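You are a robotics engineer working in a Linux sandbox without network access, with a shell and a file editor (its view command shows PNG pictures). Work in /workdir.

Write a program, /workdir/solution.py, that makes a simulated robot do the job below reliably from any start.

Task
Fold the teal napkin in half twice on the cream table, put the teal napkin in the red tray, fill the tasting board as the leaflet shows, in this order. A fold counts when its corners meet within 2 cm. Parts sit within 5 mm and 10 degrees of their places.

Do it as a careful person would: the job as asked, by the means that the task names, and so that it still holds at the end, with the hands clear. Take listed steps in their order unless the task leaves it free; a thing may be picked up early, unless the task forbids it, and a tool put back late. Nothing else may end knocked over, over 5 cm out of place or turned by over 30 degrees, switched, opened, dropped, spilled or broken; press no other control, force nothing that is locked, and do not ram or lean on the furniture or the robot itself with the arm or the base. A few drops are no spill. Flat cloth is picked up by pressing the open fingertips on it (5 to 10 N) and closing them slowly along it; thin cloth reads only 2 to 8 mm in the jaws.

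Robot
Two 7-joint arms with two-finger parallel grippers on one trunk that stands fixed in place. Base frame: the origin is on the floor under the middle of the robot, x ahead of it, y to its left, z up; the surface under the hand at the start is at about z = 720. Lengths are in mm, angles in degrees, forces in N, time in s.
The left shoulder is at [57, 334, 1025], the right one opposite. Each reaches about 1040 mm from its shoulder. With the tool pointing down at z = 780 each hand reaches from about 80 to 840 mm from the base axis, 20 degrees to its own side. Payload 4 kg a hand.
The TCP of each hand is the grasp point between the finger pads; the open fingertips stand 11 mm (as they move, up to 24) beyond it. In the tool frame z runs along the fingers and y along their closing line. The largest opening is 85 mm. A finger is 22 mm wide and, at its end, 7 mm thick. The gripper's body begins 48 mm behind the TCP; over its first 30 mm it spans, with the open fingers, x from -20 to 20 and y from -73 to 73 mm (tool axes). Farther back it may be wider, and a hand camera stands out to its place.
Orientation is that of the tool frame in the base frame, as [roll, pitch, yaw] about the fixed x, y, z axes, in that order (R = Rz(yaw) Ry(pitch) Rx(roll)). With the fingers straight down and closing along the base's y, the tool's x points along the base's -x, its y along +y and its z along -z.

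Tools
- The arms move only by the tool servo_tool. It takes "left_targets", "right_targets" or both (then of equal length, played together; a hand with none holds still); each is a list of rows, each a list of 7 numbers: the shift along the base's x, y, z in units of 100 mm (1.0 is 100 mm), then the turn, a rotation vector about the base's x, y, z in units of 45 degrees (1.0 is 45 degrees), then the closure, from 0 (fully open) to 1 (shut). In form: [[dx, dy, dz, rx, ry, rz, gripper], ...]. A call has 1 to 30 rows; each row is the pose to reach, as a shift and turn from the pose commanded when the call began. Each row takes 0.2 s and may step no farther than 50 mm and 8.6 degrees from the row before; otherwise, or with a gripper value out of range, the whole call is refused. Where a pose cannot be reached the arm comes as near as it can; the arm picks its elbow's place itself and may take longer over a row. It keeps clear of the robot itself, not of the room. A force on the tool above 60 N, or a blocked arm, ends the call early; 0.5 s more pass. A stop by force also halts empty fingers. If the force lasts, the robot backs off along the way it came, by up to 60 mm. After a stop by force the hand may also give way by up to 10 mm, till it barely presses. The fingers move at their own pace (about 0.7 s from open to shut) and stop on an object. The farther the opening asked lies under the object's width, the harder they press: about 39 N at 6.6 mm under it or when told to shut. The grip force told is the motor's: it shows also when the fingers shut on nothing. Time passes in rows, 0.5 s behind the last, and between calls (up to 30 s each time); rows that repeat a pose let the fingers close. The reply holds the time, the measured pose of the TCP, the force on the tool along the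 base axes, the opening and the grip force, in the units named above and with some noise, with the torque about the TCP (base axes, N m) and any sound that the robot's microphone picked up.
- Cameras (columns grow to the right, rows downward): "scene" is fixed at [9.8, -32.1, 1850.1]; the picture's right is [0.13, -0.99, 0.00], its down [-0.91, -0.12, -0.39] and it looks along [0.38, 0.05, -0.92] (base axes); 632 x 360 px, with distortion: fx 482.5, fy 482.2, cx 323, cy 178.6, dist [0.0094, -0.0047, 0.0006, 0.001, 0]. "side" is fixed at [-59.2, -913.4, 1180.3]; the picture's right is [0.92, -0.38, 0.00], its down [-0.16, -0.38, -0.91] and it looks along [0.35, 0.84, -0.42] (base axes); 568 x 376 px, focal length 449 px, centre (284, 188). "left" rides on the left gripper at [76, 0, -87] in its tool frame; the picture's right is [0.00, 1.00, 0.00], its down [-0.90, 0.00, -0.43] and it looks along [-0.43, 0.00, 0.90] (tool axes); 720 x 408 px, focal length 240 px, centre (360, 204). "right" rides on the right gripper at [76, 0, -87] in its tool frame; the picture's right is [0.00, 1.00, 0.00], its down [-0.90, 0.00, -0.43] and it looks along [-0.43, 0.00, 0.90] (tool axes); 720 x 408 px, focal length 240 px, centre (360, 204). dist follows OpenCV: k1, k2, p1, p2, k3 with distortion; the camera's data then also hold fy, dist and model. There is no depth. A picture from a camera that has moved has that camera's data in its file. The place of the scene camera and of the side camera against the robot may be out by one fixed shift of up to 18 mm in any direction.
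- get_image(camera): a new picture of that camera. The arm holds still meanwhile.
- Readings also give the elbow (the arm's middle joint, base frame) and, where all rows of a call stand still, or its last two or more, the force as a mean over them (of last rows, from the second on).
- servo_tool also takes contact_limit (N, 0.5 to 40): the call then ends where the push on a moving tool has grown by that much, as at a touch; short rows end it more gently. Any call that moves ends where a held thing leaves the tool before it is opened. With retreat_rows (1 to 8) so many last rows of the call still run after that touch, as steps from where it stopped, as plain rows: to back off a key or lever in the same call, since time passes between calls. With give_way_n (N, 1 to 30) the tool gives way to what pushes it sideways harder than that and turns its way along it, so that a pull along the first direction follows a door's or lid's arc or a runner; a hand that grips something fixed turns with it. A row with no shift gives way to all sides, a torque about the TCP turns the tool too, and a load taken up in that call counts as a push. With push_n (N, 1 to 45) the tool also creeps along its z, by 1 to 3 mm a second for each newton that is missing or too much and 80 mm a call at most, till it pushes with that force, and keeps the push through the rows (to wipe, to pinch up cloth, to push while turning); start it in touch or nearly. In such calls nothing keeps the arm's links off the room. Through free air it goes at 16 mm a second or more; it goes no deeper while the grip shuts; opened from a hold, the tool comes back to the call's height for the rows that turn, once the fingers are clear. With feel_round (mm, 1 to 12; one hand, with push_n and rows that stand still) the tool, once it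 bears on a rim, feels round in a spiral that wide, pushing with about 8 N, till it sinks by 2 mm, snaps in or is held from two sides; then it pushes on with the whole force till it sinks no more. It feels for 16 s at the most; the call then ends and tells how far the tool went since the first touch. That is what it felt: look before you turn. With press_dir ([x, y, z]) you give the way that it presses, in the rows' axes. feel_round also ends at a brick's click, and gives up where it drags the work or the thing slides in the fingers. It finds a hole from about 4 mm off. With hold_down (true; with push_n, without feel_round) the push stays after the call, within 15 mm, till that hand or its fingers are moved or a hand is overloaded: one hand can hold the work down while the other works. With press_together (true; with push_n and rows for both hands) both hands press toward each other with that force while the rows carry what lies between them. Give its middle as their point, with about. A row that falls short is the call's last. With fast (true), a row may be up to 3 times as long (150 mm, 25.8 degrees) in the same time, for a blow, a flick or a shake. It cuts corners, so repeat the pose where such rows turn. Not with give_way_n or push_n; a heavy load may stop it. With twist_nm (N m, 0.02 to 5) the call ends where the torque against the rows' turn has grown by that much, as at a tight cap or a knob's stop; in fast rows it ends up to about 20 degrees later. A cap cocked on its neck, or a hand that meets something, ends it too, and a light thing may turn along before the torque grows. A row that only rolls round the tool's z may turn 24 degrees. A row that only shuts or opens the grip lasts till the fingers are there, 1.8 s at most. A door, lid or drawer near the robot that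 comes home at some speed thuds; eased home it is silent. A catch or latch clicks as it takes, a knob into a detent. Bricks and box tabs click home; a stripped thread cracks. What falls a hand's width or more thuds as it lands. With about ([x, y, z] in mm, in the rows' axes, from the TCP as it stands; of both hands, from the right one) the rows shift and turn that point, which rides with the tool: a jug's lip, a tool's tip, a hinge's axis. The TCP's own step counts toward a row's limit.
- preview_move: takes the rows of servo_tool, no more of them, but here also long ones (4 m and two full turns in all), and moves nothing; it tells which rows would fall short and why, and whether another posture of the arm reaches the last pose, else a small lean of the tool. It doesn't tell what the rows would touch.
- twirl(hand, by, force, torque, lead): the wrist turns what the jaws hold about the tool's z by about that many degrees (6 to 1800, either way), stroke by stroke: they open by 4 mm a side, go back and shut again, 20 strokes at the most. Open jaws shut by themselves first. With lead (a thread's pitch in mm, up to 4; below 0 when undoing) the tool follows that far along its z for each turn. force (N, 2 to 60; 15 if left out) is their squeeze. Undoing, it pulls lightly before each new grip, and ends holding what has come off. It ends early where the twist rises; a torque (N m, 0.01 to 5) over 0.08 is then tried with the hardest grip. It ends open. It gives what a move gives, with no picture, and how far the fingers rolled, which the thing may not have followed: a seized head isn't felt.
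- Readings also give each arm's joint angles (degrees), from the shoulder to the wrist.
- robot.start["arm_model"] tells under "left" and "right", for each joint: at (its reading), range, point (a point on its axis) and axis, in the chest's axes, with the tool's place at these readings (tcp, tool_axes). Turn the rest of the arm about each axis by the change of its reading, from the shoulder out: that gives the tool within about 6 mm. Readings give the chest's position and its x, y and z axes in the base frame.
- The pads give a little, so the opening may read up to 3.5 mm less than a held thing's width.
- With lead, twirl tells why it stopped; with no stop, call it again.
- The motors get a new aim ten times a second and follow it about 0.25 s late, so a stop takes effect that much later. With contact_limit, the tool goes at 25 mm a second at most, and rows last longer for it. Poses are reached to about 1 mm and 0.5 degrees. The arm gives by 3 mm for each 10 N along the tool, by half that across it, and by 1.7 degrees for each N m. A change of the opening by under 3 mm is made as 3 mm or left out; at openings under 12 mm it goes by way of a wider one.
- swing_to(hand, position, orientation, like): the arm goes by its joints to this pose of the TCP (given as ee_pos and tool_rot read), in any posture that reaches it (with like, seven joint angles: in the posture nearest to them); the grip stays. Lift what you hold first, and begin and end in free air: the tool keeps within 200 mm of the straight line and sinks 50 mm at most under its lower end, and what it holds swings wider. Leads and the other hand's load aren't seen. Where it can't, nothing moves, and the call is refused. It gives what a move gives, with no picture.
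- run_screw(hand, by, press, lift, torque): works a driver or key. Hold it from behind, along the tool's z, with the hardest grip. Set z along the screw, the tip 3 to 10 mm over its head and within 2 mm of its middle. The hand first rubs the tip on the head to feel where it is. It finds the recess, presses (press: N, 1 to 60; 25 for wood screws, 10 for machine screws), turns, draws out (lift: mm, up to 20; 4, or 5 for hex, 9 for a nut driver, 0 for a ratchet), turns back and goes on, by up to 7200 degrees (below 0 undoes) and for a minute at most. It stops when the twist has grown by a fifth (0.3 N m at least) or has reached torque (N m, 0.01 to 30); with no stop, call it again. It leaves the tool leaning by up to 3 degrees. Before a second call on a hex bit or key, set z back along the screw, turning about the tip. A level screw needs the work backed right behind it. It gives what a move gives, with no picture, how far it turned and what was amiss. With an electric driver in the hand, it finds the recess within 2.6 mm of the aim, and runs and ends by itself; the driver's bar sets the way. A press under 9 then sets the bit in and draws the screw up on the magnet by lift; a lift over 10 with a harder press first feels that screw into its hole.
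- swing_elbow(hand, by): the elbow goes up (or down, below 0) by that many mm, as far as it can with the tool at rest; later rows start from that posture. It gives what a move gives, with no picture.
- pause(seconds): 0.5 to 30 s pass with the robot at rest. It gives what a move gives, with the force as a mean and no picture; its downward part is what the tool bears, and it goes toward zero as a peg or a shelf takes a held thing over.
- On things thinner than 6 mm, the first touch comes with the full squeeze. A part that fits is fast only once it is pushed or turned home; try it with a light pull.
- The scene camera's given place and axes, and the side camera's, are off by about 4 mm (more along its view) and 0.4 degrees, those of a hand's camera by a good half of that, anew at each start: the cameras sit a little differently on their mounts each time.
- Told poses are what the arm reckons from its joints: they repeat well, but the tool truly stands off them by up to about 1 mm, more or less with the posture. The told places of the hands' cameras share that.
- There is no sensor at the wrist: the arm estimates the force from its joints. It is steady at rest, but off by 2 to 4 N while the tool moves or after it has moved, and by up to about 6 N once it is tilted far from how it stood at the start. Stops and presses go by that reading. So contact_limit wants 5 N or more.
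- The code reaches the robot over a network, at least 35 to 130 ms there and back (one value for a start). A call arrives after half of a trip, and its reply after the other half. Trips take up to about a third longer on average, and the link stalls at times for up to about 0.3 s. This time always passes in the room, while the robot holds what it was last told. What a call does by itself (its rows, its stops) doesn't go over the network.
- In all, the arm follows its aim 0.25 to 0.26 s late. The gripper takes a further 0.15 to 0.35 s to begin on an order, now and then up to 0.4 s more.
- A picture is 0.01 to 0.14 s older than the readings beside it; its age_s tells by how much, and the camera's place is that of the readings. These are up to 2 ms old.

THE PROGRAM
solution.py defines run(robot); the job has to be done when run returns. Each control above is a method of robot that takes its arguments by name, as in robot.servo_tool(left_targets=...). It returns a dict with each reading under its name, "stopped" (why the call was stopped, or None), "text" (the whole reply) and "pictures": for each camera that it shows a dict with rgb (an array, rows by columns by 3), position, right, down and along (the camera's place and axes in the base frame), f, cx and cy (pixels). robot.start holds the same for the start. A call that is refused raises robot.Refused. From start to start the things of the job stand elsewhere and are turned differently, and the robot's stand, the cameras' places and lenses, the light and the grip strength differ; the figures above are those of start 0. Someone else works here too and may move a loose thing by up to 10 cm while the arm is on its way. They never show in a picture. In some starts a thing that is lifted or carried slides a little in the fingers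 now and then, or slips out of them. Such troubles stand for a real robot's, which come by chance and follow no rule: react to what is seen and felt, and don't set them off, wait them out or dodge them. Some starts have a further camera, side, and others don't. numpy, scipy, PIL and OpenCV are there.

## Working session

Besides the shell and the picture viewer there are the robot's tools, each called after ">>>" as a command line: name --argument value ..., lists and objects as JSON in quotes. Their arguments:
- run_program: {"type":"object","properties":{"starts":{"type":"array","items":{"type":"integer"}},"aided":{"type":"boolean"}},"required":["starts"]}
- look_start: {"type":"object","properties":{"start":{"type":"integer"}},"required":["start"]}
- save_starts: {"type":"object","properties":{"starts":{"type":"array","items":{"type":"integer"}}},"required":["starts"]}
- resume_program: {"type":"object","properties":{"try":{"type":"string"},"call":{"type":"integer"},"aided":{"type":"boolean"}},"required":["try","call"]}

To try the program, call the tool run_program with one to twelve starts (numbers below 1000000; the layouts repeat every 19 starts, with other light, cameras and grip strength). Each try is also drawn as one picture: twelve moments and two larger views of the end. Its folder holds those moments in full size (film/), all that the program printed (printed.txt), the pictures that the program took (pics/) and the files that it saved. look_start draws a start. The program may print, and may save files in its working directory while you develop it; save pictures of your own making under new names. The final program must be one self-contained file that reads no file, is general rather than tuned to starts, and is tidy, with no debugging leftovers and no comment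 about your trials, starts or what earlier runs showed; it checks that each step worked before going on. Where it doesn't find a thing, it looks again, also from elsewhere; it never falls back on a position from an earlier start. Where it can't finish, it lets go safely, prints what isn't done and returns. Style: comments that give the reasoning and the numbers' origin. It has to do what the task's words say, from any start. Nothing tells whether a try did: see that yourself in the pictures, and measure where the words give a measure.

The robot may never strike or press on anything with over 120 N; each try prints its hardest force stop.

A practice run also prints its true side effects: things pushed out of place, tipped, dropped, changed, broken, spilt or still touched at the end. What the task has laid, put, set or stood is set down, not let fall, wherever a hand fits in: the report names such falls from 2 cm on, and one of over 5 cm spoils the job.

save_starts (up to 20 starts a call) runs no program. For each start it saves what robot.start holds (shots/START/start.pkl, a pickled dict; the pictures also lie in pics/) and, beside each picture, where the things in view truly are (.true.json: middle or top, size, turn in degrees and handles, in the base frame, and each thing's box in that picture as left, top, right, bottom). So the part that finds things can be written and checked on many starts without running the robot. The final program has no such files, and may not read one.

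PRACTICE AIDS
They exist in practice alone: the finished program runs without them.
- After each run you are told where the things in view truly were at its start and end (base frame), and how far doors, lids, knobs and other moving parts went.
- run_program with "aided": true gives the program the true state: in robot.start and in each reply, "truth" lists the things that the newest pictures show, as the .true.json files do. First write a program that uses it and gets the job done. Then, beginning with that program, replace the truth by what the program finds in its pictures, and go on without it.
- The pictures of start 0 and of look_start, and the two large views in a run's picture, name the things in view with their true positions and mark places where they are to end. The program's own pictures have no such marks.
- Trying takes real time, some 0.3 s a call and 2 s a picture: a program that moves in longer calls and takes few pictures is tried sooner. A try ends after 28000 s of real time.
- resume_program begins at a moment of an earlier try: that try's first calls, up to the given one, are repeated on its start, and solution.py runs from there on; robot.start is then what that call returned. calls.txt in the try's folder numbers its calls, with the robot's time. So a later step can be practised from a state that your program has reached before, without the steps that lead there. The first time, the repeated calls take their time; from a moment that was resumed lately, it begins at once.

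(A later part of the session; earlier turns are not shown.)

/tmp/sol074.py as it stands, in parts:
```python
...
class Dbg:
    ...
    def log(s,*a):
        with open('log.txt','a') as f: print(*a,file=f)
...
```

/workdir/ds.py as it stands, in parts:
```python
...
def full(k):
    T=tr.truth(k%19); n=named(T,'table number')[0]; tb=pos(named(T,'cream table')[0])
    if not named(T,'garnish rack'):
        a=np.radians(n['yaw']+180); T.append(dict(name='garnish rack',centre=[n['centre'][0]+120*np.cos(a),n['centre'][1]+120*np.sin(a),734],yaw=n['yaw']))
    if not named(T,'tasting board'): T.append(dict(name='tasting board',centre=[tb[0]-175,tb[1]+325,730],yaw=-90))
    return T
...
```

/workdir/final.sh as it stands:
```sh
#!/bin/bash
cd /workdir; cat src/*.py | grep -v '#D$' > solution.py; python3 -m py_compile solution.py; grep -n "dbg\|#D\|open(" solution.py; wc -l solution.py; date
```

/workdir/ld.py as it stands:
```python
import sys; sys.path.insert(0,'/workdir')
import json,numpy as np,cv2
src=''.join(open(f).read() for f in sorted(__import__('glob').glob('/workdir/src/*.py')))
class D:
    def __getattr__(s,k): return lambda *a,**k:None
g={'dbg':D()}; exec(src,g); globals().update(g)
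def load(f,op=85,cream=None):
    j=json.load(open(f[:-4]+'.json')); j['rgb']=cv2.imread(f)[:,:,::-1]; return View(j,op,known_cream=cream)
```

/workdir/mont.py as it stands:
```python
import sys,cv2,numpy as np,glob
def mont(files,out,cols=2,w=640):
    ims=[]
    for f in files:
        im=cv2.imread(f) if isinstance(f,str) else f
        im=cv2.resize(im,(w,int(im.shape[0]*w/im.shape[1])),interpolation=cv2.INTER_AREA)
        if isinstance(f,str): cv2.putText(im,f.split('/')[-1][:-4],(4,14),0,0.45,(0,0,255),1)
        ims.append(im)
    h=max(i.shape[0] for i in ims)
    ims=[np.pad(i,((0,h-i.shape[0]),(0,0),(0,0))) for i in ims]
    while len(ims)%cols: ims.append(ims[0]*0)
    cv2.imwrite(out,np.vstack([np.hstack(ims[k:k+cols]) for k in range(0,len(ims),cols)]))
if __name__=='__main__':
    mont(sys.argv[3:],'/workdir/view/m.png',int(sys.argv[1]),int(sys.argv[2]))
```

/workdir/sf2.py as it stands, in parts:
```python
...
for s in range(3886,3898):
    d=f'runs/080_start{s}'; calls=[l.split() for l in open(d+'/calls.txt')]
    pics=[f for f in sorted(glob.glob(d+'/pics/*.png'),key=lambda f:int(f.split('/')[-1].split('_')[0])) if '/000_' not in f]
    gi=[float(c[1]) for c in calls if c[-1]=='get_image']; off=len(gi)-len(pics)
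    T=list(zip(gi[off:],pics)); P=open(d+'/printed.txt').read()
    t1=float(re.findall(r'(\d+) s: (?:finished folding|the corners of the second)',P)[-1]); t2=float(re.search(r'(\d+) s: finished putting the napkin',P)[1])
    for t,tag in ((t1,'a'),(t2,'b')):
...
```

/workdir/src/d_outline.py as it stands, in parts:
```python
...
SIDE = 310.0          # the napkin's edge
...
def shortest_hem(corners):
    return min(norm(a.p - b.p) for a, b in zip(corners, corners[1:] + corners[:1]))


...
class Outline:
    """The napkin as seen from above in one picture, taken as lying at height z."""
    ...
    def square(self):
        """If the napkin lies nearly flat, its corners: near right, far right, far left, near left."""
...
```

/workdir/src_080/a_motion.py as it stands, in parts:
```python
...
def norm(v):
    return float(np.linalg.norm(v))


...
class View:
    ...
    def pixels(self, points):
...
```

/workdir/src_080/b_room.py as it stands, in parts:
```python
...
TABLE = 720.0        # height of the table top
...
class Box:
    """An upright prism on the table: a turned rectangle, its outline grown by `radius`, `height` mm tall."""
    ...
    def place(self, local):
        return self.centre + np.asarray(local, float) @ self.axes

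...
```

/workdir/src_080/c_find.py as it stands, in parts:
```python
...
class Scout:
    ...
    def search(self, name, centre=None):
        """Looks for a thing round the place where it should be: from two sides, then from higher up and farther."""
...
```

```bash
cd /workdir; for s in 3890 3886 3893; do grep -v "^ *$" runs/081_start$s/printed.txt | grep -v "^Trace\|^  " | tail -7; done; ./final.sh
```

```text
SystemError: experiment over
SystemError: experiment over
SystemError: experiment over
2500 solution.py
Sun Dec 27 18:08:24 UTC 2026
```

```bash
cd /workdir && for s in 3890 3886 3893; do ls runs/081_start$s; cat runs/081_start$s/log.txt 2>/dev/null | tail -6; done; grep -n "def log" -A6 exp/common.py
```

```text
calls.txt
film
film.png
log.txt
pics
printed.txt
solution.py
40 9.5:9.6/0.9 9.0:9.6/0.8 9.0:9.6/1.1 8.5:9.2/1.8 8.5:8.8/2.2 8.5:8.8/3.0 8.0:8.4/4.6 8.0:6.8/15.6 8.0:8.4/1.0 91.1
  found rack 0.96 [545. 232.] err [-1.1  0.1] 0.6
80 9.5:10.0/0.0 9.0:9.2/2.2 9.0:10.0/0.1 8.5:8.8/3.2 8.5:6.8/12.0 8.5:8.4/0.9 8.0:8.8/0.1 8.0:8.0/1.5 8.0:8.4/0.5 122.3
  found rack 0.98 [544. 232.] err [-1.4 -0.3] -0.8
120 9.5:9.2/1.8 9.0:9.2/2.8 9.0:9.6/0.2 8.5:7.2/12.7 8.5:8.8/0.4 8.5:8.4/2.4 8.0:8.8/0.6 8.0:8.4/2.8 8.0:8.4/1.4 152.6
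end 155.6 18:07:58
calls.txt
film
film.png
log.txt
pics
printed.txt
solution.py
40 9.5:9.7/1.2 9.0:9.9/0.2 9.0:9.9/0.5 8.5:9.2/2.5 8.5:9.2/2.4 8.5:9.2/2.5 8.0:8.7/2.9 8.0:8.7/3.2 8.0:8.7/3.7 80.9
  found rack 0.98 [668. 180.] err [-0.6  1.1] -0.6
80 9.5:9.7/0.8 9.0:9.7/1.5 9.0:9.7/0.7 8.5:8.1/9.9 8.5:9.2/1.7 8.5:8.7/3.0 8.0:8.7/2.3 8.0:7.6/10.3 8.0:8.7/2.5 113.6
  found rack 0.90 [668. 180.] err [-1.   0.7] -1.7
120 9.5:9.7/1.0 9.0:9.7/1.4 9.0:9.7/0.8 8.5:8.1/10.6 8.5:9.2/2.2 8.5:9.2/1.9 8.0:9.2/2.7 8.0:8.7/2.8 8.0:8.7/2.7 146.2
end 149.5 18:07:53
calls.txt
film
film.png
log.txt
pics
printed.txt
solution.py
40 9.5:9.9/0.7 9.0:9.2/2.3 9.0:9.2/2.0 8.5:9.2/2.0 8.5:9.2/2.1 8.5:9.2/1.5 8.0:9.2/1.5 8.0:9.2/1.6 8.0:9.2/1.9 82.4
  found rack 0.98 [698. 182.] err [0.2 0.3] 0.0
80 9.5:9.9/0.0 9.0:9.2/1.8 9.0:9.2/2.0 8.5:9.2/2.1 8.5:9.2/1.8 8.5:9.2/2.1 8.0:9.2/1.4 8.0:9.2/1.7 8.0:9.2/2.1 113.8
  found rack 0.97 [698. 182.] err [-0.2  0.3] 0.0
120 9.5:9.9/0.0 9.0:9.2/1.4 9.0:9.2/1.3 8.5:9.2/1.5 8.5:9.2/2.1 8.5:9.2/2.1 8.0:9.2/1.7 8.0:9.2/2.4 8.0:9.2/2.3 144.1
end 147.0 18:07:54
6:    def log(s,*a):
7-        with open('log.txt','a') as f: print(*a,file=f)
8-    V={}
9-    def var(s,k,d): return s.V.get(k,d)
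10-    cap2=1e9
11-    def limit(s,cap=None):
12-        if s.a.reply['clock']>(cap or s.cap): raise Limit()
```

```bash
cd /workdir && python3 cd.py; python3 sf2.py; for s in $(seq 3886 3897); do echo "== $s: $(grep -v '^ *$' runs/080_start$s/printed.txt | tr '\n' '|' | sed 's/finished //g; s/the napkin/nap/g' | cut -c1-700)"; done
```

```text
3886 hems [np.float64(12.4), np.float64(6.1), np.float64(1.7), np.float64(13.6)] diag 15.3 5.5 max xy 13.0 from mean 10.1
3887 hems [np.float64(12.4), np.float64(3.2), np.float64(21.5), np.float64(14.6)] diag 10.4 21.5 max xy 20.9 from mean 14.0
3888 hems [np.float64(11.2), np.float64(5.0), np.float64(7.7), np.float64(7.0)] diag 12.4 9.5 max xy 12.0 from mean 7.1
3889 hems [np.float64(15.9), np.float64(20.0), np.float64(11.4), np.float64(21.9)] diag 22.8 26.5 max xy 25.3 from mean 13.6
3890 hems [np.float64(14.0), np.float64(6.2), np.float64(1.7), np.float64(13.5)] diag 14.9 5.0 max xy 13.2 from mean 10.4
3891 hems [np.float64(14.6), np.float64(16.3), np.float64(13.0), np.float64(13.9)] diag 23.5 12.6 max xy 23.3 from mean 12.3
3892 hems [np.float64(14.5), np.float64(3.7), np.float64(3.2), np.float64(14.0)] diag 15.8 5.5 max xy 14.2 from mean 10.9
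3893 hems [np.float64(3.0), np.float64(5.1), np.float64(3.0), np.float64(3.7)] diag 5.4 4.1 max xy 5.0 from mean 3.1
3894 hems [np.float64(21.7), np.float64(11.4), np.float64(10.8), np.float64(10.0)] diag 18.8 17.7 max xy 21.1 from mean 11.8
3895 hems [np.float64(17.5), np.float64(14.3), np.float64(3.0), np.float64(12.8)] diag 15.2 14.1 max xy 15.0 from mean 10.4
3896 hems [np.float64(11.7), np.float64(7.1), np.float64(1.0), np.float64(10.0)] diag 10.8 7.1 max xy 10.6 from mean 7.8
3897 hems [np.float64(2.4), np.float64(4.1), np.float64(19.3), np.float64(19.4)] diag 4.6 17.5 max xy 19.4 from mean 14.0
3886a [160. 161.] f0.972 n3 1 | 3886b [161. 162.] f0.949 n17 178 | [[7, -5, 725], [1, 3, 733], [-5, 2, 733], [-4, 1, 732]]
3887a [159. 157.] f0.969 n3 0 | 3887b [158. 155.] f0.973 n2 -168 | [[1, -1, 736], [-3, -5, 725], [-4, -6, 728], [6, 12, 733]]
3888a [158. 160.] f0.956 n9 0 | 3888b [156. 159.] f0.964 n2 -83 | [[6, 4, 731], [0, -3, 725], [-4, -3, 728], [-1, 2, 733]]
3889a [168. 159.] f0.943 n22 3 | 3889b [172. 168.] f0.895 n22 -152 | [[12, 3, 732], [8, -10, 725], [-10, -1, 726], [-10, 8, 733]]
3890a [164. 161.] f0.970 n15 1 | 3890b [163. 167.] f0.942 n13 255 | [[2, -9, 725], [3, 4, 731], [-3, 3, 732], [-2, 2, 731]]
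3891a [160. 156.] f0.965 n20 2 | 3891b [161. 170.] f0.908 n22 257 | [[2, -11, 725], [7, 2, 727], [-7, 10, 728], [-3, -1, 733]]
3892a [161. 163.] f0.965 n16 1 | 3892b [161. 165.] f0.941 n16 -157 | [[4, -9, 725], [0, 2, 734], [-2, 4, 732], [-2, 3, 729]]
3893a [161. 157.] f0.978 n2 2 | 3893b [159. 157.] f0.973 n2 269 | [[2, 0, 725], [2, 0, 728], [-3, -1, 727], [-1, 1, 726]]
3894a [158. 154.] f0.971 n4 1 | 3894b [157. 167.] f0.913 n11 -158 | [[1, -11, 725], [7, 9, 730], [-4, 6, 731], [-4, -5, 731]]
3895a [162. 165.] f0.962 n17 0 | 3895b [165. 170.] f0.926 n17 -176 | [[4, -9, 725], [6, 6, 734], [-6, 2, 728], [-4, 1, 726]]
3896a [162. 158.] f0.963 n2 1 | 3896b [163. 163.] f0.930 n4 148 | [[6, 2, 725], [-4, 4, 730], [-1, -3, 731], [-1, -2, 731]]
3897a [161. 160.] f0.970 n4 2 | 3897b [162. 158.] f0.963 n8 191 | [[-5, -3, 726], [-3, -2, 727], [-1, -6, 725], [9, 11, 726]]
== 3886: 74 s: finding the things and making room for the job|74 s: clearing the table|480 s: the corners of the second fold do not meet|549 s: the first grip was not on one corner alone|600 s: the first grip was not on one corner alone|1130 s: folding nap|1221 s: putting nap in the tray|1237 s: putting the tray back|1309 s: the chocolate was not where it had been|1490 s: filling the board|1494 s: clearing the left hand|1494 s: clearing the right hand|The job is done.|
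== 3887: 67 s: finding the things and making room for the job|67 s: clearing the table|496 s: the corners of the second fold do not meet|557 s: the first grip was not on one corner alone|611 s: the first grip was not on one corner alone|665 s: the first grip was not on one corner alone|1262 s: the corners of the second fold do not meet|1296 s: the first grip was not on one corner alone|1390 s: no second corner shows|1442 s: the first grip was not on one corner alone|1524 s: the fingers shut on no cloth|1575 s: the first grip was not on one corner alone|2138 s: folding nap|2202 s: putting nap in the tray|2218 s: putting the tray back|2438 s: filling the board|2441 s: clearing the left hand|2441 s: cle
== 3888: 77 s: finding the things and making room for the job|77 s: clearing the table|421 s: the corners of the first fold do not meet|888 s: folding nap|937 s: putting nap in the tray|956 s: putting the tray back|1185 s: filling the board|1187 s: clearing the left hand|1187 s: clearing the right hand|The job is done.|
== 3889: 75 s: finding the things and making room for the job|97 s: clearing the table|613 s: the fingers do not get all layers of nap|673 s: the first grip was not on one corner alone|735 s: the first grip was not on one corner alone|906 s: the first grip was not on one corner alone|960 s: the first grip was not on one corner alone|1011 s: the first grip was not on one corner alone|1062 s: the first grip was not on one corner alone|1152 s: the first grip was not on one corner alone|1642 s: the corners of the second fold do not meet|1699 s: putting nap in the tray|1721 s: putting the tray back|1937 s: filling the board|1940 s: clearing the left hand|1940 s: clearing the right hand|Not done: folding n
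== 3890: 77 s: finding the things and making room for the job|77 s: clearing the table|480 s: folding nap|527 s: putting nap in the tray|546 s: putting the tray back|663 s: stopped in row 4 (left hand): the held thing left the tool; the commanded pose is now the measured one|695 s: the fingers missed the part|723 s: the fingers missed the part|751 s: the fingers missed the part|763 s: the fingers missed the part|874 s: filling the board|877 s: clearing the left hand|877 s: clearing the right hand|Not done: wafer in strawberry: the fingers missed the part|
== 3891: 67 s: finding the things and making room for the job|89 s: clearing the table|575 s: folding nap|641 s: putting nap in the tray|656 s: putting the tray back|873 s: filling the board|875 s: clearing the left hand|875 s: clearing the right hand|The job is done.|
== 3892: 69 s: finding the things and making room for the job|69 s: clearing the table|425 s: the corners of the second fold do not meet|463 s: the first grip was not on one corner alone|894 s: folding nap|956 s: putting nap in the tray|980 s: putting the tray back|1096 s: stopped in row 11 (left hand): the held thing left the tool; the commanded pose is now the measured one|1234 s: filling the board|1237 s: clearing the left hand|1237 s: clearing the right hand|The job is done.|
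== 3893: 68 s: finding the things and making room for the job|90 s: clearing the table|519 s: folding nap|569 s: putting nap in the tray|590 s: putting the tray back|751 s: stopped in row 4 (left hand): the held thing left the tool; the commanded pose is now the measured one|845 s: filling the board|848 s: clearing the left hand|848 s: clearing the right hand|The job is done.|
== 3894: 67 s: finding the things and making room for the job|67 s: clearing the table|486 s: the fingers do not get all layers of nap|549 s: the first grip was not on one corner alone|611 s: the first grip was not on one corner alone|1095 s: the corners of the second fold do not meet|1180 s: no second corner shows|1761 s: folding nap|1812 s: putting nap in the tray|1829 s: putting the tray back|2048 s: filling the board|2051 s: clearing the left hand|2051 s: clearing the right hand|The job is done.|
== 3895: 81 s: finding the things and making room for the job|81 s: clearing the table|502 s: folding nap|559 s: putting nap in the tray|578 s: putting the tray back|798 s: filling the board|800 s: clearing the left hand|800 s: clearing the right hand|The job is done.|
== 3896: 72 s: finding the things and making room for the job|120 s: clearing the table|562 s: folding nap|635 s: putting nap in the tray|651 s: putting the tray back|846 s: stopped in row 7 (left hand): the held thing left the tool; the commanded pose is now the measured one|888 s: the fingers missed the part|925 s: the fingers missed the part|962 s: the fingers missed the part|985 s: filling the board|988 s: clearing the left hand|988 s: clearing the right hand|Not done: spoon in hole 3: the fingers missed the part|
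== 3897: 67 s: finding the things and making room for the job|90 s: clearing the table|455 s: the corners of the second fold do not meet|1247 s: folding nap|1310 s: putting nap in the tray|1326 s: putting the tray back|1422 s: stopped in row 5 (left hand): the held thing left the tool; the commanded pose is now the measured one|1602 s: filling the board|1605 s: clearing the left hand|1605 s: clearing the right hand|The job is done.|
```

```bash
cd /workdir && grep -h "released" runs/07[89]_start*/log.txt | head -5; grep -h "wafer" -A8 runs/078_start*/log.txt | grep -i "lowered\|felt\|gripped" | head -40; sed -n 1,60p exp/common.py | cut -c1-220
```

```text
   89.0 released w 64.0 0.0 F [-1.  0. -0.]
   593.2 released w 24.0 0.0 F [-1.  1. -1.]
   614.0 released w 62.0 0.0 F [ 0.  1. -1.]
   633.1 released w 62.0 0.2 F [-1. -0. -2.]
   652.9 released w 62.0 0.1 F [-1.  1. -1.]
   661.1 gripped foot [550.8 277.7 727. ] w 8.4 6.5 F [-1.  0. -1.]
   673.4 lowered foot [323.7 314.2 765.3] to mouth [  0.3   0.2 -19.7] w 8.4 6.8 F [-0.  0. -0.]
   683.9 gripped foot [554.2 317.5 727. ] w 6.8 12.6 F [ 0.  1. -0.]
   696.4 lowered foot [323.1 233.8 765. ] to mouth [  0.2  -0.2 -20. ] w 6.8 12.2 F [-0.  2.  1.]
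   707.0 gripped foot [557.4 357.  727. ] w 7.2 14.5 F [-1.  1. -0.]
   720.1 lowered foot [322.7 153.3 765.1] to mouth [  0.6  -0.5 -19.9] w 7.2 14.6 F [-0.  1. -0.]
   809.7 gripped foot [679.2 214.3 727. ] w 8.2 5.7 F [-1. -1.  2.]
   821.2 lowered foot [471.  260.8 765. ] to mouth [  0.   -0.7 -20. ] w 8.2 5.5 F [ 0. -1.  1.]
   830.9 gripped foot [681.5 254.8 727. ] w 7.6 13.5 F [-0. -1.  2.]
   875.3 gripped foot [640.4 180.9 725. ] w 8.2 4.3 F [0. 0. 4.]
   886.4 lowered foot [466.4 -17.2 724.7] to mouth [ 0.2  0.1 -3.3] w 8.2 4.2 F [ 1. -0.  2.]
   916.1 gripped foot [469.  -20.5 725. ] w 8.2 6.4 F [-1.  2.  6.]
   931.6 lowered foot [682.3 254.5 732.2] to mouth [  0.5   0.6 -16.8] w 8.2 6.3 F [-0.  1.  0.]
   941.3 gripped foot [682.  253.6 727. ] w 7.6 11.9 F [0. 0. 0.]
   977.0 gripped foot [598.6 157.3 718.1] w 7.6 13.7 F [ 0. -0.  1.]
   990.0 lowered foot [471.7 182.  765.5] to mouth [  0.2   0.2 -19.5] w 7.3 13.8 F [0. 0. 0.]
   1000.4 gripped foot [683.3 294.3 727. ] w 8.9 4.1 F [0. 0. 0.]
   1040.1 gripped foot [631.4 141.7 724.8] w 8.2 5.4 F [-1.  2.  5.]
   1053.2 lowered foot [611.3 368.5 724.7] to mouth [-0.2  0.3 -3.3] w 8.2 5.5 F [ 1. -2.  1.]
   1077.6 gripped foot [613.1 366.  725. ] w 8.2 5.8 F [-0. -3.  5.]
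   1090.5 lowered foot [684.  294.  732.3] to mouth [  0.8  -0.3 -16.7] w 8.2 5.9 F [-0.  2.  1.]
   1099.9 gripped foot [683.1 294.3 727. ] w 8.2 5.8 F [-0. -1.  1.]
   1112.4 lowered foot [471.4 101.8 764.7] to mouth [ -0.3   0.5 -20.3] w 8.2 6.0 F [0. 1. 1.]
   851.6 gripped foot [598.9 278.3 727. ] w 8.0 9.3 F [ 1. -1.  0.]
   863.7 lowered foot [371.1 411.6 765. ] to mouth [  0.1  -0.1 -20. ] w 8.0 9.8 F [-1. -1. -0.]
   873.7 gripped foot [597.4 317.9 727. ] w 8.8 4.3 F [-3. -2. -0.]
   885.4 lowered foot [369.7 332.9 764.7] to mouth [ -0.7   0.6 -20.3] w 8.8 3.5 F [-2. -2. -0.]
   895.3 gripped foot [595.6 360.  727. ] w 8.8 3.5 F [-0. -1.  0.]
   907.4 lowered foot [370.  252.3 765.5] to mouth [ -0.1   0.2 -19.5] w 8.8 3.3 F [-2.  0.  0.]
   870.5 gripped foot [597.  322.7 727. ] w 7.1 11.9 F [-1. -2.  1.]
   882.2 lowered foot [370.9 363.5 764.8] to mouth [  0.4   0.4 -20.2] w 7.1 12.1 F [ 1. -0.  0.]
   892.3 gripped foot [601.7 361.6 727. ] w 8.4 5.2 F [ 1. -1.  1.]
   904.6 lowered foot [370.8 283.1 765.5] to mouth [  0.1   0.2 -19.5] w 8.4 5.1 F [-1. -1.  0.]
   915.0 gripped foot [604.2 401.5 727. ] w 8.4 6.0 F [ 1. -2. -0.]
   927.6 lowered foot [370.7 204.  765.3] to mouth [  0.1   0.3 -19.7] w 8.4 5.9 F [-0. -0.  0.]
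   734.1 gripped foot [593.1 407.1 727. ] w 6.4 16.4 F [0. 1. 0.]
   745.6 lowered foot [372.7 411.9 765. ] to mouth [ -0.5   0.5 -20. ] w 6.4 16.4 F [1. 1. 0.]
   755.6 gripped foot [588.4 446.4 727. ] w 6.7 16.4 F [ 1. -1. -0.]
   767.7 lowered foot [372.8 331.6 765.5] to mouth [  0.4  -0.5 -19.5] w 6.7 16.5 F [ 1. -0.  0.]
   777.5 gripped foot [585.1 486.6 727. ] w 6.7 13.2 F [0. 0. 2.]

import time,os,glob
class Limit(Exception): pass
class Dbg:
    a=None; cap=1e9
    def log(s,*a):
        with open('log.txt','a') as f: print(*a,file=f)
    V={}
    def var(s,k,d): return s.V.get(k,d)
    cap2=1e9
    def limit(s,cap=None):
        if s.a.reply['clock']>(cap or s.cap): raise Limit()
    def ws(s): return ' '.join(f"{h[0]} {s.a.width(h)}/{s.a.squeeze(h):.0f}" for h in HANDS)
    def own(s):
        n=s.a.truth.get('teal napkin'); return n and np.array(n['own_corners'])
    def truth(s,tag,cam=None):
        if not s.a.aided: 
            s.log(s.a.reply['clock'],tag); return
        if cam: s.a.picture(cam)
        o=s.own(); d=lambda i,j:round(norm(o[i]-o[j])); n=s.a.truth['teal napkin']
        s.log(s.a.reply['clock'],'#%d'%s.a.n,tag,o.astype(int).tolist(),'d',d(0,1),d(1,2),d(2,3),d(3,0),'x',d(0,2),d(1,3),'top',n['top_z'],'open',n['lies_open'])
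    def cloth(s,tag,o,held=None):
        s.truth(tag)
        if o.area: s.log('    area %.2f'%(o.area/SIDE**2),o.whole,o.rectangle().size.round(1),[(c.p.round().tolist(),round(c.angle),np.round(c.lengths).tolist(),round(c.blunt))+(() if held is None else (round(norm(at(c.p
    NAMES={'table':'cream table','board':'tasting board','rack':'garnish rack','leaflet':'tasting leaflet','tray':'red tray','number':'table number','spoon':'gelato spoon','wafer':'wafer roll'}
    def near(s,name,xy):
        name=s.NAMES.get(name,name if 'taster' in name else name+' taster')
        c=[t for t in getattr(s.a,'all',[]) if t['name']==name]
        return min(c,key=lambda t:norm(np.array(t.get('centre',t.get('top'))[:2])-xy[:2]),default=None)
    def found(s,name,box,rating):
        t=s.near(name,box.centre)
        s.log('  found',name,'%.2f'%rating,box.centre.round(),*(('err',(box.centre-t.get('centre',t.get('top'))[:2]).round(1),'' if name in FLAVOURS else round(wrap(box.yaw-t['yaw'],90),1)) if t else ()))
    def aim(s,name,xy):
        s.cur=name; t=s.near(name,xy); s.log(s.a.reply['clock'],'#%d'%s.a.n,'AIM',name,(xy[:2]-t['centre'][:2]).round(1) if t else '')
    def part(s,tag,parts=None,mouth=None):
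        a=s.a; out=[]; r=a.reply; snd=[l for l in r['text'].split('\n') if 'click' in l or 'thud' in l]
        if a.aided and tag in('LOST',): a.picture('scene')
        if parts: s.foot=parts.foot_place(); out=['foot',s.foot.round(1)]+(['to mouth',(s.foot-mouth).round(1)] if mouth is not None else [])
        t=s.near(s.cur,s.foot) if hasattr(s,'foot') else None
        if t: out+=['true',np.array(t['centre'][:2]+t['foot_top_z'][:1]).astype(int),'tilt',t['tilt'],'yaw',t['yaw']]
        s.log('  ',r['clock'],tag,*out,'w',a.width('left'),a.squeeze('left'),'F',a.force('left').round(),*snd)
dbg=Dbg(); log=dbg.log; np.set_printoptions(suppress=True)
class X(Arms):
    def __init__(s,robot):
        super().__init__(robot); s.truth={}; s.keep(robot.start); s.aided=bool(s.truth); dbg.a=s; s.n=0
    def keep(s,r):
        if r.get('truth'):
            s.all=r['truth']
            for t in r['truth']: s.truth[t['name']]=t
    def call(s,tool,**k):
        r=super().call(tool,**k); s.keep(r); s.n+=1
        if r['stopped'] and 'contact_limit' not in k: log('STOP',tool,r['stopped'])
        odd=[l[:170]+str([np.round(r[h+'_elbow']).tolist() for h in HANDS]) for l in r['text'].split('\n') if 'short' in l or 'sound' in l or 'heard' in l]
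        if odd: log('TEXT',r['clock'],odd)
        return r
    def picture(s,c):
        r=s.robot.get_image(camera=c); s.keep(r); s.n+=1
        if c not in HANDS: return None
        v=View(r['pictures'][c], s.width(c), s.lens[c], s.cream.get(c)); s.cream.setdefault(c,v.cream); return v
    def thing(s,name): return s.truth.get(name)
```

```bash
cd /workdir && cat > sp9.py <<'EOF'
import re,glob,ast,numpy as np,itertools
def spread(l):
    m=re.search(r'(\[\[.*?\]\])',l)
    if not m: return None
    c=np.array(ast.literal_eval(m[1]),float)
    return round(max(np.linalg.norm(c[i]-c[j]) for i,j in itertools.combinations(range(4),2)))
for f in sorted(glob.glob('runs/0[5-7]*/log.txt')):
    L=open(f).read().split('\n')
    for i,l in enumerate(L):
        if ' spine' in l:
            p=[k for k in range(i) if 'pinch right' in L[k]][-1]
            before=[spread(L[k]) for k in range(p) if spread(L[k]) is not None][-1:]
            aft=[(L[k].split()[2] if '#' in L[k] else '',spread(L[k])) for k in range(i,min(i+9,len(L))) if spread(L[k]) is not None][:4]
            wad=[L[k].strip() for k in range(max(p-6,0),p) if 'wad' in L[k] or 'again' in L[k]]
            print(f[5:-8],L[p].split(' w ')[-1],before,aft,[w.split(' r ')[-1] for w in wad])
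EOF
python3 sp9.py | tail -70; cat src/f_tray.py
```

```text
051_start57 2.0 21.7 [20] [('spine', 18), ('drawn', 23), ('look', 23), ('END', 23)] ['5.6/4', '4.0/6', '4.0/6', '2.0/22']
057_start77 2.4 43.6 [9] [('spine', 12), ('drawn', 16), ('look', 16), ('END', 16)] []
057_start78 2.3 36.4 [19] [('spine', 21), ('drawn', 30), ('look', 30)] ['8.7/34', '2.8/10', '2.8/10', '2.3/37']
057_start80 2.9 12.7 [9] [('spine', 11), ('drawn', 25), ('look', 25)] ['3.6/5', '3.2/13']


class Tray:
    """Slides the tray out of the napkin's way and back again, with the right hand."""

    def __init__(self, job, scout):
        self.job, self.arms, self.room, self.scout = job, job.arms, job.room, scout
        self.moved, self.turned = np.zeros(2), 0.0   # by the robot; what someone else does to it is not undone
        self.touched = False   # whether a hand or the napkin may have moved it since it was last seen

    def look(self):
        self.job.park("left")
        old = self.room.things["tray"]
        if not self.scout.spot("tray", [self.job.view("right", old.centre, 370, -90)], old.centre, 25, 8):
            self.scout.search("tray")
        new = self.room.things["tray"]
        if self.touched:
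            self.moved, self.turned = self.moved + new.centre - old.centre, self.turned + new.yaw - old.yaw
        self.touched = False
        return new

    def slide(self, by, turn, napkin):
        """Shuts the fingers on the middle of a wall that is handy and far from the napkin, and draws the tray along."""
        tray, options = self.room.things["tray"], []
        for k in range(4):
            out = heading(tray.yaw + 90 * k)
            place = tray.centre + 112 * out
            yaw = self.arms.allowed_yaw("right", place, bearing(out) + 90, 180, self.arms.middle_yaw("right", place) + 40)
            pose = self.job.fingertips_at("right", at(place, TABLE + 8), yaw, 30.0)
            end = pose.turned(turn).shifted(at(by + 112 * (heading(bearing(out) + turn) - out), 0))
            cost = 3 * norm(pose.lean) + max(190 - norm(place - napkin), 0) + 0.05 * norm(place - self.arms.SHOULDER["right"][:2])
            options.append((cost + 100 * (not self.arms.reaches("right", end)), pose, end))
        pose, end = min(options, key=lambda option: option[0])[1:]
        self.job.travel("right", pose.shifted(30 * UP))
        self.touched = True
        self.job.go({"right": pose}, step=6, contact_limit=10)
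        self.job.go({"right": pose.but(opening=0.0)}, rest=3)
        self.arms.move({"right": end.but(opening=0.0)}, step=25)
        now = self.arms.pose("right").but(opening=30.0)
        self.arms.move({"right": now}, rest=2)
        tray.centre, tray.yaw, self.moved, self.turned = tray.centre + by, tray.yaw + turn, self.moved + by, self.turned + turn
        self.job.go({"right": now.shifted(70 * UP)})

    def bring(self, need, napkin):
        """Slides the tray until the shift and the turn that `need` gives are small; tells whether it had to."""
        for attempt in range(4):
            self.look()
            by, turn = need()
            if norm(by) < 20 + 5 * attempt and abs(turn) < 12:
                return attempt > 0
            try:
                self.slide(by, turn, napkin)
            except Setback as why:
                dbg.log('SETBACK', why)  #D
                self.job.report(why)
                self.job.lift("right")
        raise GiveUp("the tray would not slide to its place")

    def put_back(self, napkin):
        self.bring(lambda: (-self.moved, -self.turned), napkin)

    def clear_away(self, area, napkin):
        """Takes a short shift that keeps the tray on the table, in easy reach, and 110 mm or at least 45 mm from an area."""
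        def need():
            tray, shifts = self.room.things["tray"], lattice(np.arange(-250, 151, 10), np.arange(-450, 1, 10), [0])[:, :2]
            rim = tray.place(frames((230, 230), [0], 0, 9)[:, :2] * 1.02)
            rims, far = rim + shifts[:, None], np.maximum(tray.centre[0] + shifts[:, 0] - 570, 0)
            overhang = np.maximum(self.room.table.distance(rims).max(1) - max(self.room.table.distance(rim).max(), -20), 0)
            gap = area.distance(rims).min(1)
            near = 4 * np.maximum(45 - gap, 0) + np.maximum(110 - gap, 0)
            return shifts[np.argmin(np.linalg.norm(shifts, axis=1) + 2 * (near + far) + 30 * overhang)], 0.0

        return self.bring(need, napkin)

    def keep_clear(self, area, outline):
        """Clears the tray away again if the picture of the napkin shows red in the area; tells whether it did."""
        places = area.place(lattice(*(np.arange(-half - 25, half + 26, 10) for half in area.size / 2), [0])[:, :2])
        red = outline.view.sample(np.column_stack([places, np.full(len(places), TABLE + 12)])[None], outline.view.shade("red"))
        slid = red.sum() > 8 and self.clear_away(area, outline.centre)
        self.touched |= self.room.things["tray"].distance(outline.points).min() < 0
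        return slidTraceback (most recent call last):
  File "/workdir/sp9.py", line 12, in <module>
    before=[spread(L[k]) for k in range(p) if spread(L[k]) is not None][-1:]
                                              ~~~~~~^^^^^^
  File "/workdir/sp9.py", line 6, in spread
    return round(max(np.linalg.norm(c[i]-c[j]) for i,j in itertools.combinations(range(4),2)))
                 ~~~^^^^^^^^^^^^^^^^^^^^^^^^^^^^^^^^^^^^^^^^^^^^^^^^^^^^^^^^^^^^^^^^^^^^^^^^^
  File "/workdir/sp9.py", line 6, in <genexpr>
    return round(max(np.linalg.norm(c[i]-c[j]) for i,j in itertools.combinations(range(4),2)))
                                         ~^^^
IndexError: index 2 is out of bounds for axis 0 with size 2
```

```bash
cd /workdir && sed -i 's/    return round(max/    if len(c)<4: return None\n    return round(max/' sp9.py && python3 sp9.py | tail -70
```

```text
051_start57 2.0 21.7 [20] [('spine', 18), ('drawn', 23), ('look', 23), ('END', 23)] ['5.6/4', '4.0/6', '4.0/6', '2.0/22']
057_start77 2.4 43.6 [9] [('spine', 12), ('drawn', 16), ('look', 16), ('END', 16)] []
057_start78 2.3 36.4 [19] [('spine', 21), ('drawn', 30), ('look', 30)] ['8.7/34', '2.8/10', '2.8/10', '2.3/37']
057_start80 2.9 12.7 [9] [('spine', 11), ('drawn', 25), ('look', 25)] ['3.6/5', '3.2/13']
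057_start82 2.7 21.9 [25] [('spine', 21), ('drawn', 23), ('look', 22), ('END', 22)] ['4.9/4', '4.1/5', '4.1/5', '2.7/21']
057_start83 2.3 31.6 [27] [('spine', 25), ('drawn', 26), ('look', 26)] []
057_start85 2.5 32.5 [7] [('spine', 14), ('drawn', 17), ('look', 17)] []
057_start86 2.4 26.8 [33] [('spine', 32), ('drawn', 30), ('look', 30)] ['10.9/25', '10.9/23', '10.9/23', '10.9/27', '10.9/27', '9.9/27']
057_start87 2.1 22.8 [21] [('spine', 26), ('drawn', 39), ('look', 39)] []
058_start57 2.0 21.8 [36] [('spine', 36), ('half', 29), ('drawn', 27), ('look', 27)] []
059_start57 2.0 21.6 [32] [('spine', 29), ('half', 25), ('drawn', 33), ('look', 32)] []
063_start88 2.2 12.0 [37] [('spine', 39), ('half', 39), ('drawn', 41), ('look', 41)] []
063_start91 3.2 24.8 [110] [('spine', 95), ('half', 31), ('drawn', 27), ('look', 26)] []
063_start92 2.5 28.8 [30] [('spine', 28), ('half', 22), ('drawn', 20), ('look', 20)] []
063_start93 3.3 17.5 [10] [('spine', 10), ('half', 7), ('drawn', 8), ('look', 8)] ['3.6/11', '3.3/18']
063_start94 2.1 38.6 [55] [('spine', 55), ('half', 52), ('drawn', 57), ('look', 56)] []
063_start95 2.3 34.0 [21] [('spine', 20), ('half', 18), ('drawn', 17), ('look', 17)] ['4.9/4', '3.4/6', '3.4/6', '4.2/3', '4.2/3', '2.3/34']
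063_start96 2.2 42.4 [7] [('spine', 5), ('half', 5), ('drawn', 6), ('look', 6)] []
063_start97 2.8 9.4 [19] [('spine', 18), ('half', 18), ('drawn', 16), ('look', 17)] ['5.6/4', '4.5/6', '4.5/6', '5.6/2', '5.6/2', '3.1/10']
063_start99 2.9 19.7 [7] [('spine', 7), ('half', 7), ('drawn', 7), ('look', 7)] []
064_start3820 1.9 26.5 [68] [('spine', 62), ('half', 66), ('drawn', 73), ('look', 73)] []
064_start3827 2.9 30.7 [26] [('spine', 21), ('half', 21), ('drawn', 20), ('look', 20)] []
064_start3832 2.9 27.4 [9] [('spine', 10), ('half', 8), ('drawn', 8), ('look', 8)] ['5.9/3', '4.0/5', '4.0/5', '4.8/3', '4.8/3', '2.9/28']
064_start3833 2.0 32.7 [9] [('spine', 10), ('half', 15), ('drawn', 14), ('look', 15)] []
064_start3834 1.9 42.0 [29] [('spine', 30), ('half', 27), ('drawn', 27), ('look', 27)] ['5.3/4', '1.9/42']
064_start3836 3.3 6.8 [24] [('spine', 24), ('half', 13), ('drawn', 14), ('look', 13)] ['4.5/5', '3.6/7', '3.6/7', '4.8/3', '4.8/3', '3.6/8']
064_start3841 1.9 23.3 [24] [('spine', 27), ('half', 36), ('drawn', 40), ('look', 40)] []
064_start3842 2.7 37.1 [50] [('spine', 49), ('half', 48), ('drawn', 53), ('look', 54)] ['6.5/6', '2.7/37']
068_start3850 2.3 33.5 [13] [('spine', 12), ('half', 12), ('drawn', 16), ('look', 17)] ['5.6/4', '4.0/9', '4.0/9', '2.3/34']
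068_start3851 2.7 44.6 [13] [('spine', 12), ('half', 13), ('drawn', 12), ('look', 12)] ['4.7/5', '3.9/12', '3.9/12', '2.7/45']
068_start3852 2.8 14.1 [7] [('spine', 7), ('half', 15), ('drawn', 15), ('look', 15)] ['2.4/6', '2.8/14']
068_start3853 1.6 43.9 [27] [('spine', 28), ('half', 43), ('drawn', 45), ('look', 45)] []
068_start3854 2.9 31.8 [39] [('spine', 41), ('half', 49), ('drawn', 51), ('look', 51)] ['6.5/3', '2.9/32']
068_start3855 2.9 30.8 [18] [('spine', 22), ('half', 25), ('drawn', 25), ('look', 24)] []
068_start3856 2.4 35.6 [22] [('spine', 26), ('half', 31), ('drawn', 31), ('look', 30)] []
068_start3857 2.3 42.3 [41] [('spine', 43), ('half', 49), ('drawn', 51), ('look', 52)] []
068_start3858 2.0 28.2 [27] [('spine', 28), ('half', 28), ('drawn', 26), ('look', 26)] []
068_start3859 2.5 33.9 [29] [('spine', 33), ('half', 39), ('drawn', 43), ('look', 43)] []
068_start3861 2.5 37.4 [31] [('spine', 30), ('half', 31), ('drawn', 32), ('look', 32)] ['5.3/6', '2.8/37']
069_start100 2.9 26.8 [10] [('spine', 10), ('half', 7), ('drawn', 8), ('look', 8)] []
069_start102 2.3 35.9 [9] [('spine', 9), ('half', 6), ('drawn', 8), ('look', 8)] []
069_start106 2.0 23.9 [98] [('spine', 103), ('half', 129), ('drawn', 132), ('look', 131)] ['7.2/3', '3.6/3', '3.6/3', '4.0/3', '4.0/3', '2.0/24']
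069_start107 2.5 40.6 [22] [('spine', 22), ('half', 23), ('drawn', 23), ('look', 22)] []
069_start110 2.0 36.2 [10] [('spine', 10), ('half', 8), ('drawn', 11), ('look', 11)] []
069_start111 2.9 13.4 [24] [('spine', 24), ('half', 22), ('drawn', 23), ('look', 22)] ['2.9/9', '2.9/14']
074_start3864 2.9 28.0 [9] [('spine', 10), ('half', 6), ('drawn', 8), ('look', 8)] ['5.6/2', '3.2/8', '3.2/8', '3.6/6', '3.6/6', '2.9/28']
074_start3865 2.0 34.0 [22] [('spine', 21), ('half', 21), ('drawn', 20), ('look', 20)] []
074_start3866 2.6 39.6 [18] [('spine', 18), ('half', 15), ('drawn', 12), ('look', 12)] ['3.2/8', '2.6/39']
074_start3867 2.3 24.0 [9] [('spine', 9), ('half', 10), ('drawn', 10), ('look', 9)] []
074_start3870 2.3 24.8 [18] [('spine', 18), ('half', 18), ('drawn', 17), ('look', 18)] ['6.3/3', '4.4/4', '4.4/4', '2.3/25']
074_start3872 2.1 32.8 [20] [('spine', 20), ('half', 21), ('drawn', 19), ('look', 18)] ['3.1/7', '2.1/33']
074_start3873 3.2 6.1 [17] [('spine', 18), ('half', 17), ('drawn', 13), ('look', 13)] ['5.6/3', '3.6/6', '3.6/6', '4.8/3', '4.8/3', '3.2/7']
078_start3876 2.4 39.1 [] [] ['5.2/5', '2.4/39']
078_start3877 2.0 32.7 [] [] []
078_start3880 1.5 21.1 [] [] []
078_start3881 2.0 31.6 [] [] []
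078_start3882 2.4 43.6 [] [] []
078_start3883 2.1 39.2 [] [] []
078_start3884 2.3 42.0 [] [] []
078_start3885 2.2 28.7 [] [] []
```

```bash
cd /workdir && cat > sf3.py <<'EOF'
from ld import *
import mont,re,glob,sys
class R: things={}
ims=[]
for s in map(int,sys.argv[1:]):
    d=f'runs/080_start{s}'; calls=[l.split() for l in open(d+'/calls.txt')]
    pics=[f for f in sorted(glob.glob(d+'/pics/*.png'),key=lambda f:int(f.split('/')[-1].split('_')[0])) if '/000_' not in f]
    gi=[float(c[1]) for c in calls if c[-1]=='get_image']; off=len(gi)-len(pics)
    T=list(zip(gi[off:],pics)); P=open(d+'/printed.txt').read()
    t1=float(re.findall(r'(\d+) s: (?:finished folding|the corners of the second)',P)[-1])
    sel=[(t,f) for t,f in T if t<t1+1 and 'right' in f][-7:]
    print(s)
    for t,f in sel:
        v=load(f); o=Outline(v,R); q=o.square() if o.area else None
        print('  ',t,round(o.area/SIDE**2,2),q and [(round(c.angle),round(c.blunt,1)) for c in q],q and round(shortest_hem(q)))
        if len(sys.argv)<4 and o.area:
            b=Box(o.centre,0,(1,1),0); h=190 if o.area>0.35*SIDE**2 else 110
            xs=np.linspace(h,-h,330); G=b.place(np.stack(np.meshgrid(xs,xs,indexing='ij'),-1).reshape(-1,2))
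            uv=np.asarray(v.pixels(np.c_[G,np.full(len(G),TABLE+2)]),np.float32).reshape(330,330,2)
            im=cv2.remap(cv2.imread(f),uv[...,0],uv[...,1],cv2.INTER_CUBIC); im=np.clip(im*1.4,0,255).astype(np.uint8)
            cv2.putText(im,f'{s} {t:.0f}',(2,12),0,0.42,(0,0,0),1); ims.append(im)
    ims=ims[:-7]+ims[-5:] if ims else ims
if ims: mont.mont(ims,'view/m.png',5,330)
EOF
python3 sf3.py $(seq 3886 3897); python3 sf3.py 3887 3897 >/dev/null
```

```text
3886
   866.9 0.95 [(98, 1.4), (98, 3.4), (88, 3.3), (97, 2.2)] 295
   894.2 0.98 [(99, 1.3), (100, 3.9), (88, 3.1), (99, 1.9)] 300
   945.4 0.97 [(97, 1.3), (98, 3.9), (88, 3.2), (100, 1.9)] 294
   979.2 1.0 [(99, 1.4), (102, 3.1), (89, 3.0), (98, 1.9)] 299
   1025.8 0.51 None None
   1054.4 0.51 None None
   1116.6 0.27 None None
3887
   1918.2 0.95 [(87, 2.1), (85, 4.0), (88, 12.3), (96, 1.9)] 295
   1942.6 0.98 [(89, 1.5), (86, 3.6), (90, 10.6), (97, 1.6)] 304
   1963.3 0.98 [(89, 1.2), (86, 3.6), (91, 10.6), (98, 1.6)] 304
   1987.5 0.98 [(88, 2.5), (86, 3.4), (92, 10.0), (97, 1.7)] 303
   2033.8 0.51 None None
   2062.2 0.5 None None
   2124.0 0.26 None None
3888
   614.8 0.94 [(88, 4.2), (86, 0.9), (103, 1.5), (98, 1.6)] 286
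   642.5 0.98 [(85, 4.4), (96, 1.2), (101, 1.6), (99, 1.7)] 294
   693.7 0.95 [(87, 4.4), (91, 1.1), (103, 1.5), (103, 1.5)] 289
   728.0 0.98 [(92, 2.9), (90, 1.1), (102, 1.6), (96, 2.2)] 298
   780.8 0.51 None None
   809.3 0.51 None None
   874.1 0.26 None None
3889
   1344.5 0.94 [(89, 1.6), (88, 0.2), (91, 1.8), (101, 2.5)] 292
   1371.5 0.96 [(93, 2.1), (87, 0.5), (89, 1.8), (102, 2.2)] 293
   1438.5 0.96 [(92, 1.7), (89, 0.5), (93, 2.4), (102, 2.1)] 290
   1472.3 0.99 [(90, 2.4), (93, 0.5), (92, 2.1), (100, 2.5)] 299
   1528.6 0.52 None None
   1557.0 0.51 None None
   1642.5 0.27 None None
3890
   214.9 0.98 [(86, 0.2), (95, 4.3), (87, 2.1), (99, 0.5)] 295
   248.8 0.99 [(91, 0.8), (91, 4.4), (87, 2.3), (98, 0.5)] 304
   304.8 0.99 [(74, 0.8), (93, 3.6), (87, 2.4), (99, 0.6)] 305
   320.1 0.98 [(94, 0.4), (93, 3.9), (87, 2.2), (99, 0.9)] 288
   372.8 0.52 None None
   402.7 0.52 None None
   466.5 0.27 None None
3891
   264.6 0.95 [(88, 2.2), (98, 5.9), (90, 1.2), (96, 0.5)] 294
   302.2 0.95 [(91, 1.8), (92, 3.2), (90, 1.7), (94, 0.9)] 301
   329.6 0.97 [(90, 2.1), (93, 2.8), (91, 1.8), (95, 0.8)] 301
   385.9 0.97 [(90, 1.9), (91, 3.2), (92, 1.6), (94, 0.8)] 300
   431.8 0.5 None None
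   459.3 0.5 None None
   561.2 0.26 None None
3892
   602.9 0.38 None None
   661.7 0.97 [(91, 0.5), (98, 1.6), (92, 2.1), (90, 1.4)] 289
   714.4 0.97 [(89, 0.4), (102, 1.3), (93, 1.7), (90, 1.2)] 292
   748.9 1.01 [(89, 0.5), (100, 1.4), (93, 1.5), (89, 1.7)] 301
   792.4 0.52 None None
   819.9 0.51 None None
   880.6 0.27 None None
3893
   251.3 0.94 [(50, 1.1), (96, 2.6), (92, 0.8), (95, 1.4)] 286
   291.3 0.97 [(98, 1.4), (98, 2.1), (92, 0.8), (91, 2.2)] 296
   338.9 0.98 [(97, 1.2), (98, 2.5), (93, 1.0), (95, 1.3)] 300
   366.4 1.01 [(95, 1.5), (99, 2.4), (93, 0.7), (96, 1.2)] 305
   411.1 0.51 None None
   438.9 0.51 None None
   505.7 0.27 None None
3894
   1462.3 0.89 [(61, 4.4), (92, 0.3), (83, 3.0), (101, 0.3)] 275
   1500.8 0.95 [(84, 0.9), (91, 1.2), (86, 2.7), (100, 0.4)] 294
   1559.2 0.92 [(79, 1.4), (93, 0.9), (86, 3.2), (101, 0.3)] 293
   1595.8 0.96 [(87, 1.4), (93, 1.6), (87, 3.1), (100, 0.3)] 301
   1645.0 0.49 None None
   1672.7 0.49 None None
   1747.8 0.25 None None
3895
   235.7 0.93 [(92, 0.8), (95, 2.9), (87, 2.4), (105, 0.9)] 296
   262.5 1.01 [(88, 2.8), (96, 2.1), (88, 2.0), (107, 0.7)] 306
   316.0 1.0 [(89, 2.1), (97, 2.6), (89, 2.0), (108, 0.8)] 299
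   349.7 1.01 [(90, 2.0), (96, 2.4), (88, 1.9), (98, 2.8)] 307
   400.6 0.53 None None
   428.3 0.53 None None
   488.7 0.28 None None
3896
   130.2 0.12 None None
   293.1 0.97 [(90, 0.7), (89, 1.2), (89, 2.0), (65, 5.0)] 300
   336.2 1.02 [(90, 0.8), (88, 1.8), (90, 2.3), (92, 1.2)] 310
   391.9 1.0 [(89, 0.7), (86, 2.7), (90, 2.3), (95, 0.7)] 304
   443.5 0.51 None None
   472.1 0.51 None None
   549.0 0.26 None None
3897
   984.2 0.99 [(98, 0.5), (104, 5.7), (96, 2.4), (90, 2.9)] 291
   1037.0 0.99 [(96, 0.5), (102, 7.4), (94, 2.6), (90, 3.3)] 295
   1071.6 1.0 [(98, 0.5), (100, 7.4), (91, 3.0), (91, 3.0)] 302
   1084.3 1.0 [(97, 0.3), (101, 6.4), (91, 2.5), (91, 3.2)] 302
   1131.0 0.52 None None
   1159.3 0.52 None None
   1233.8 0.27 None None
```

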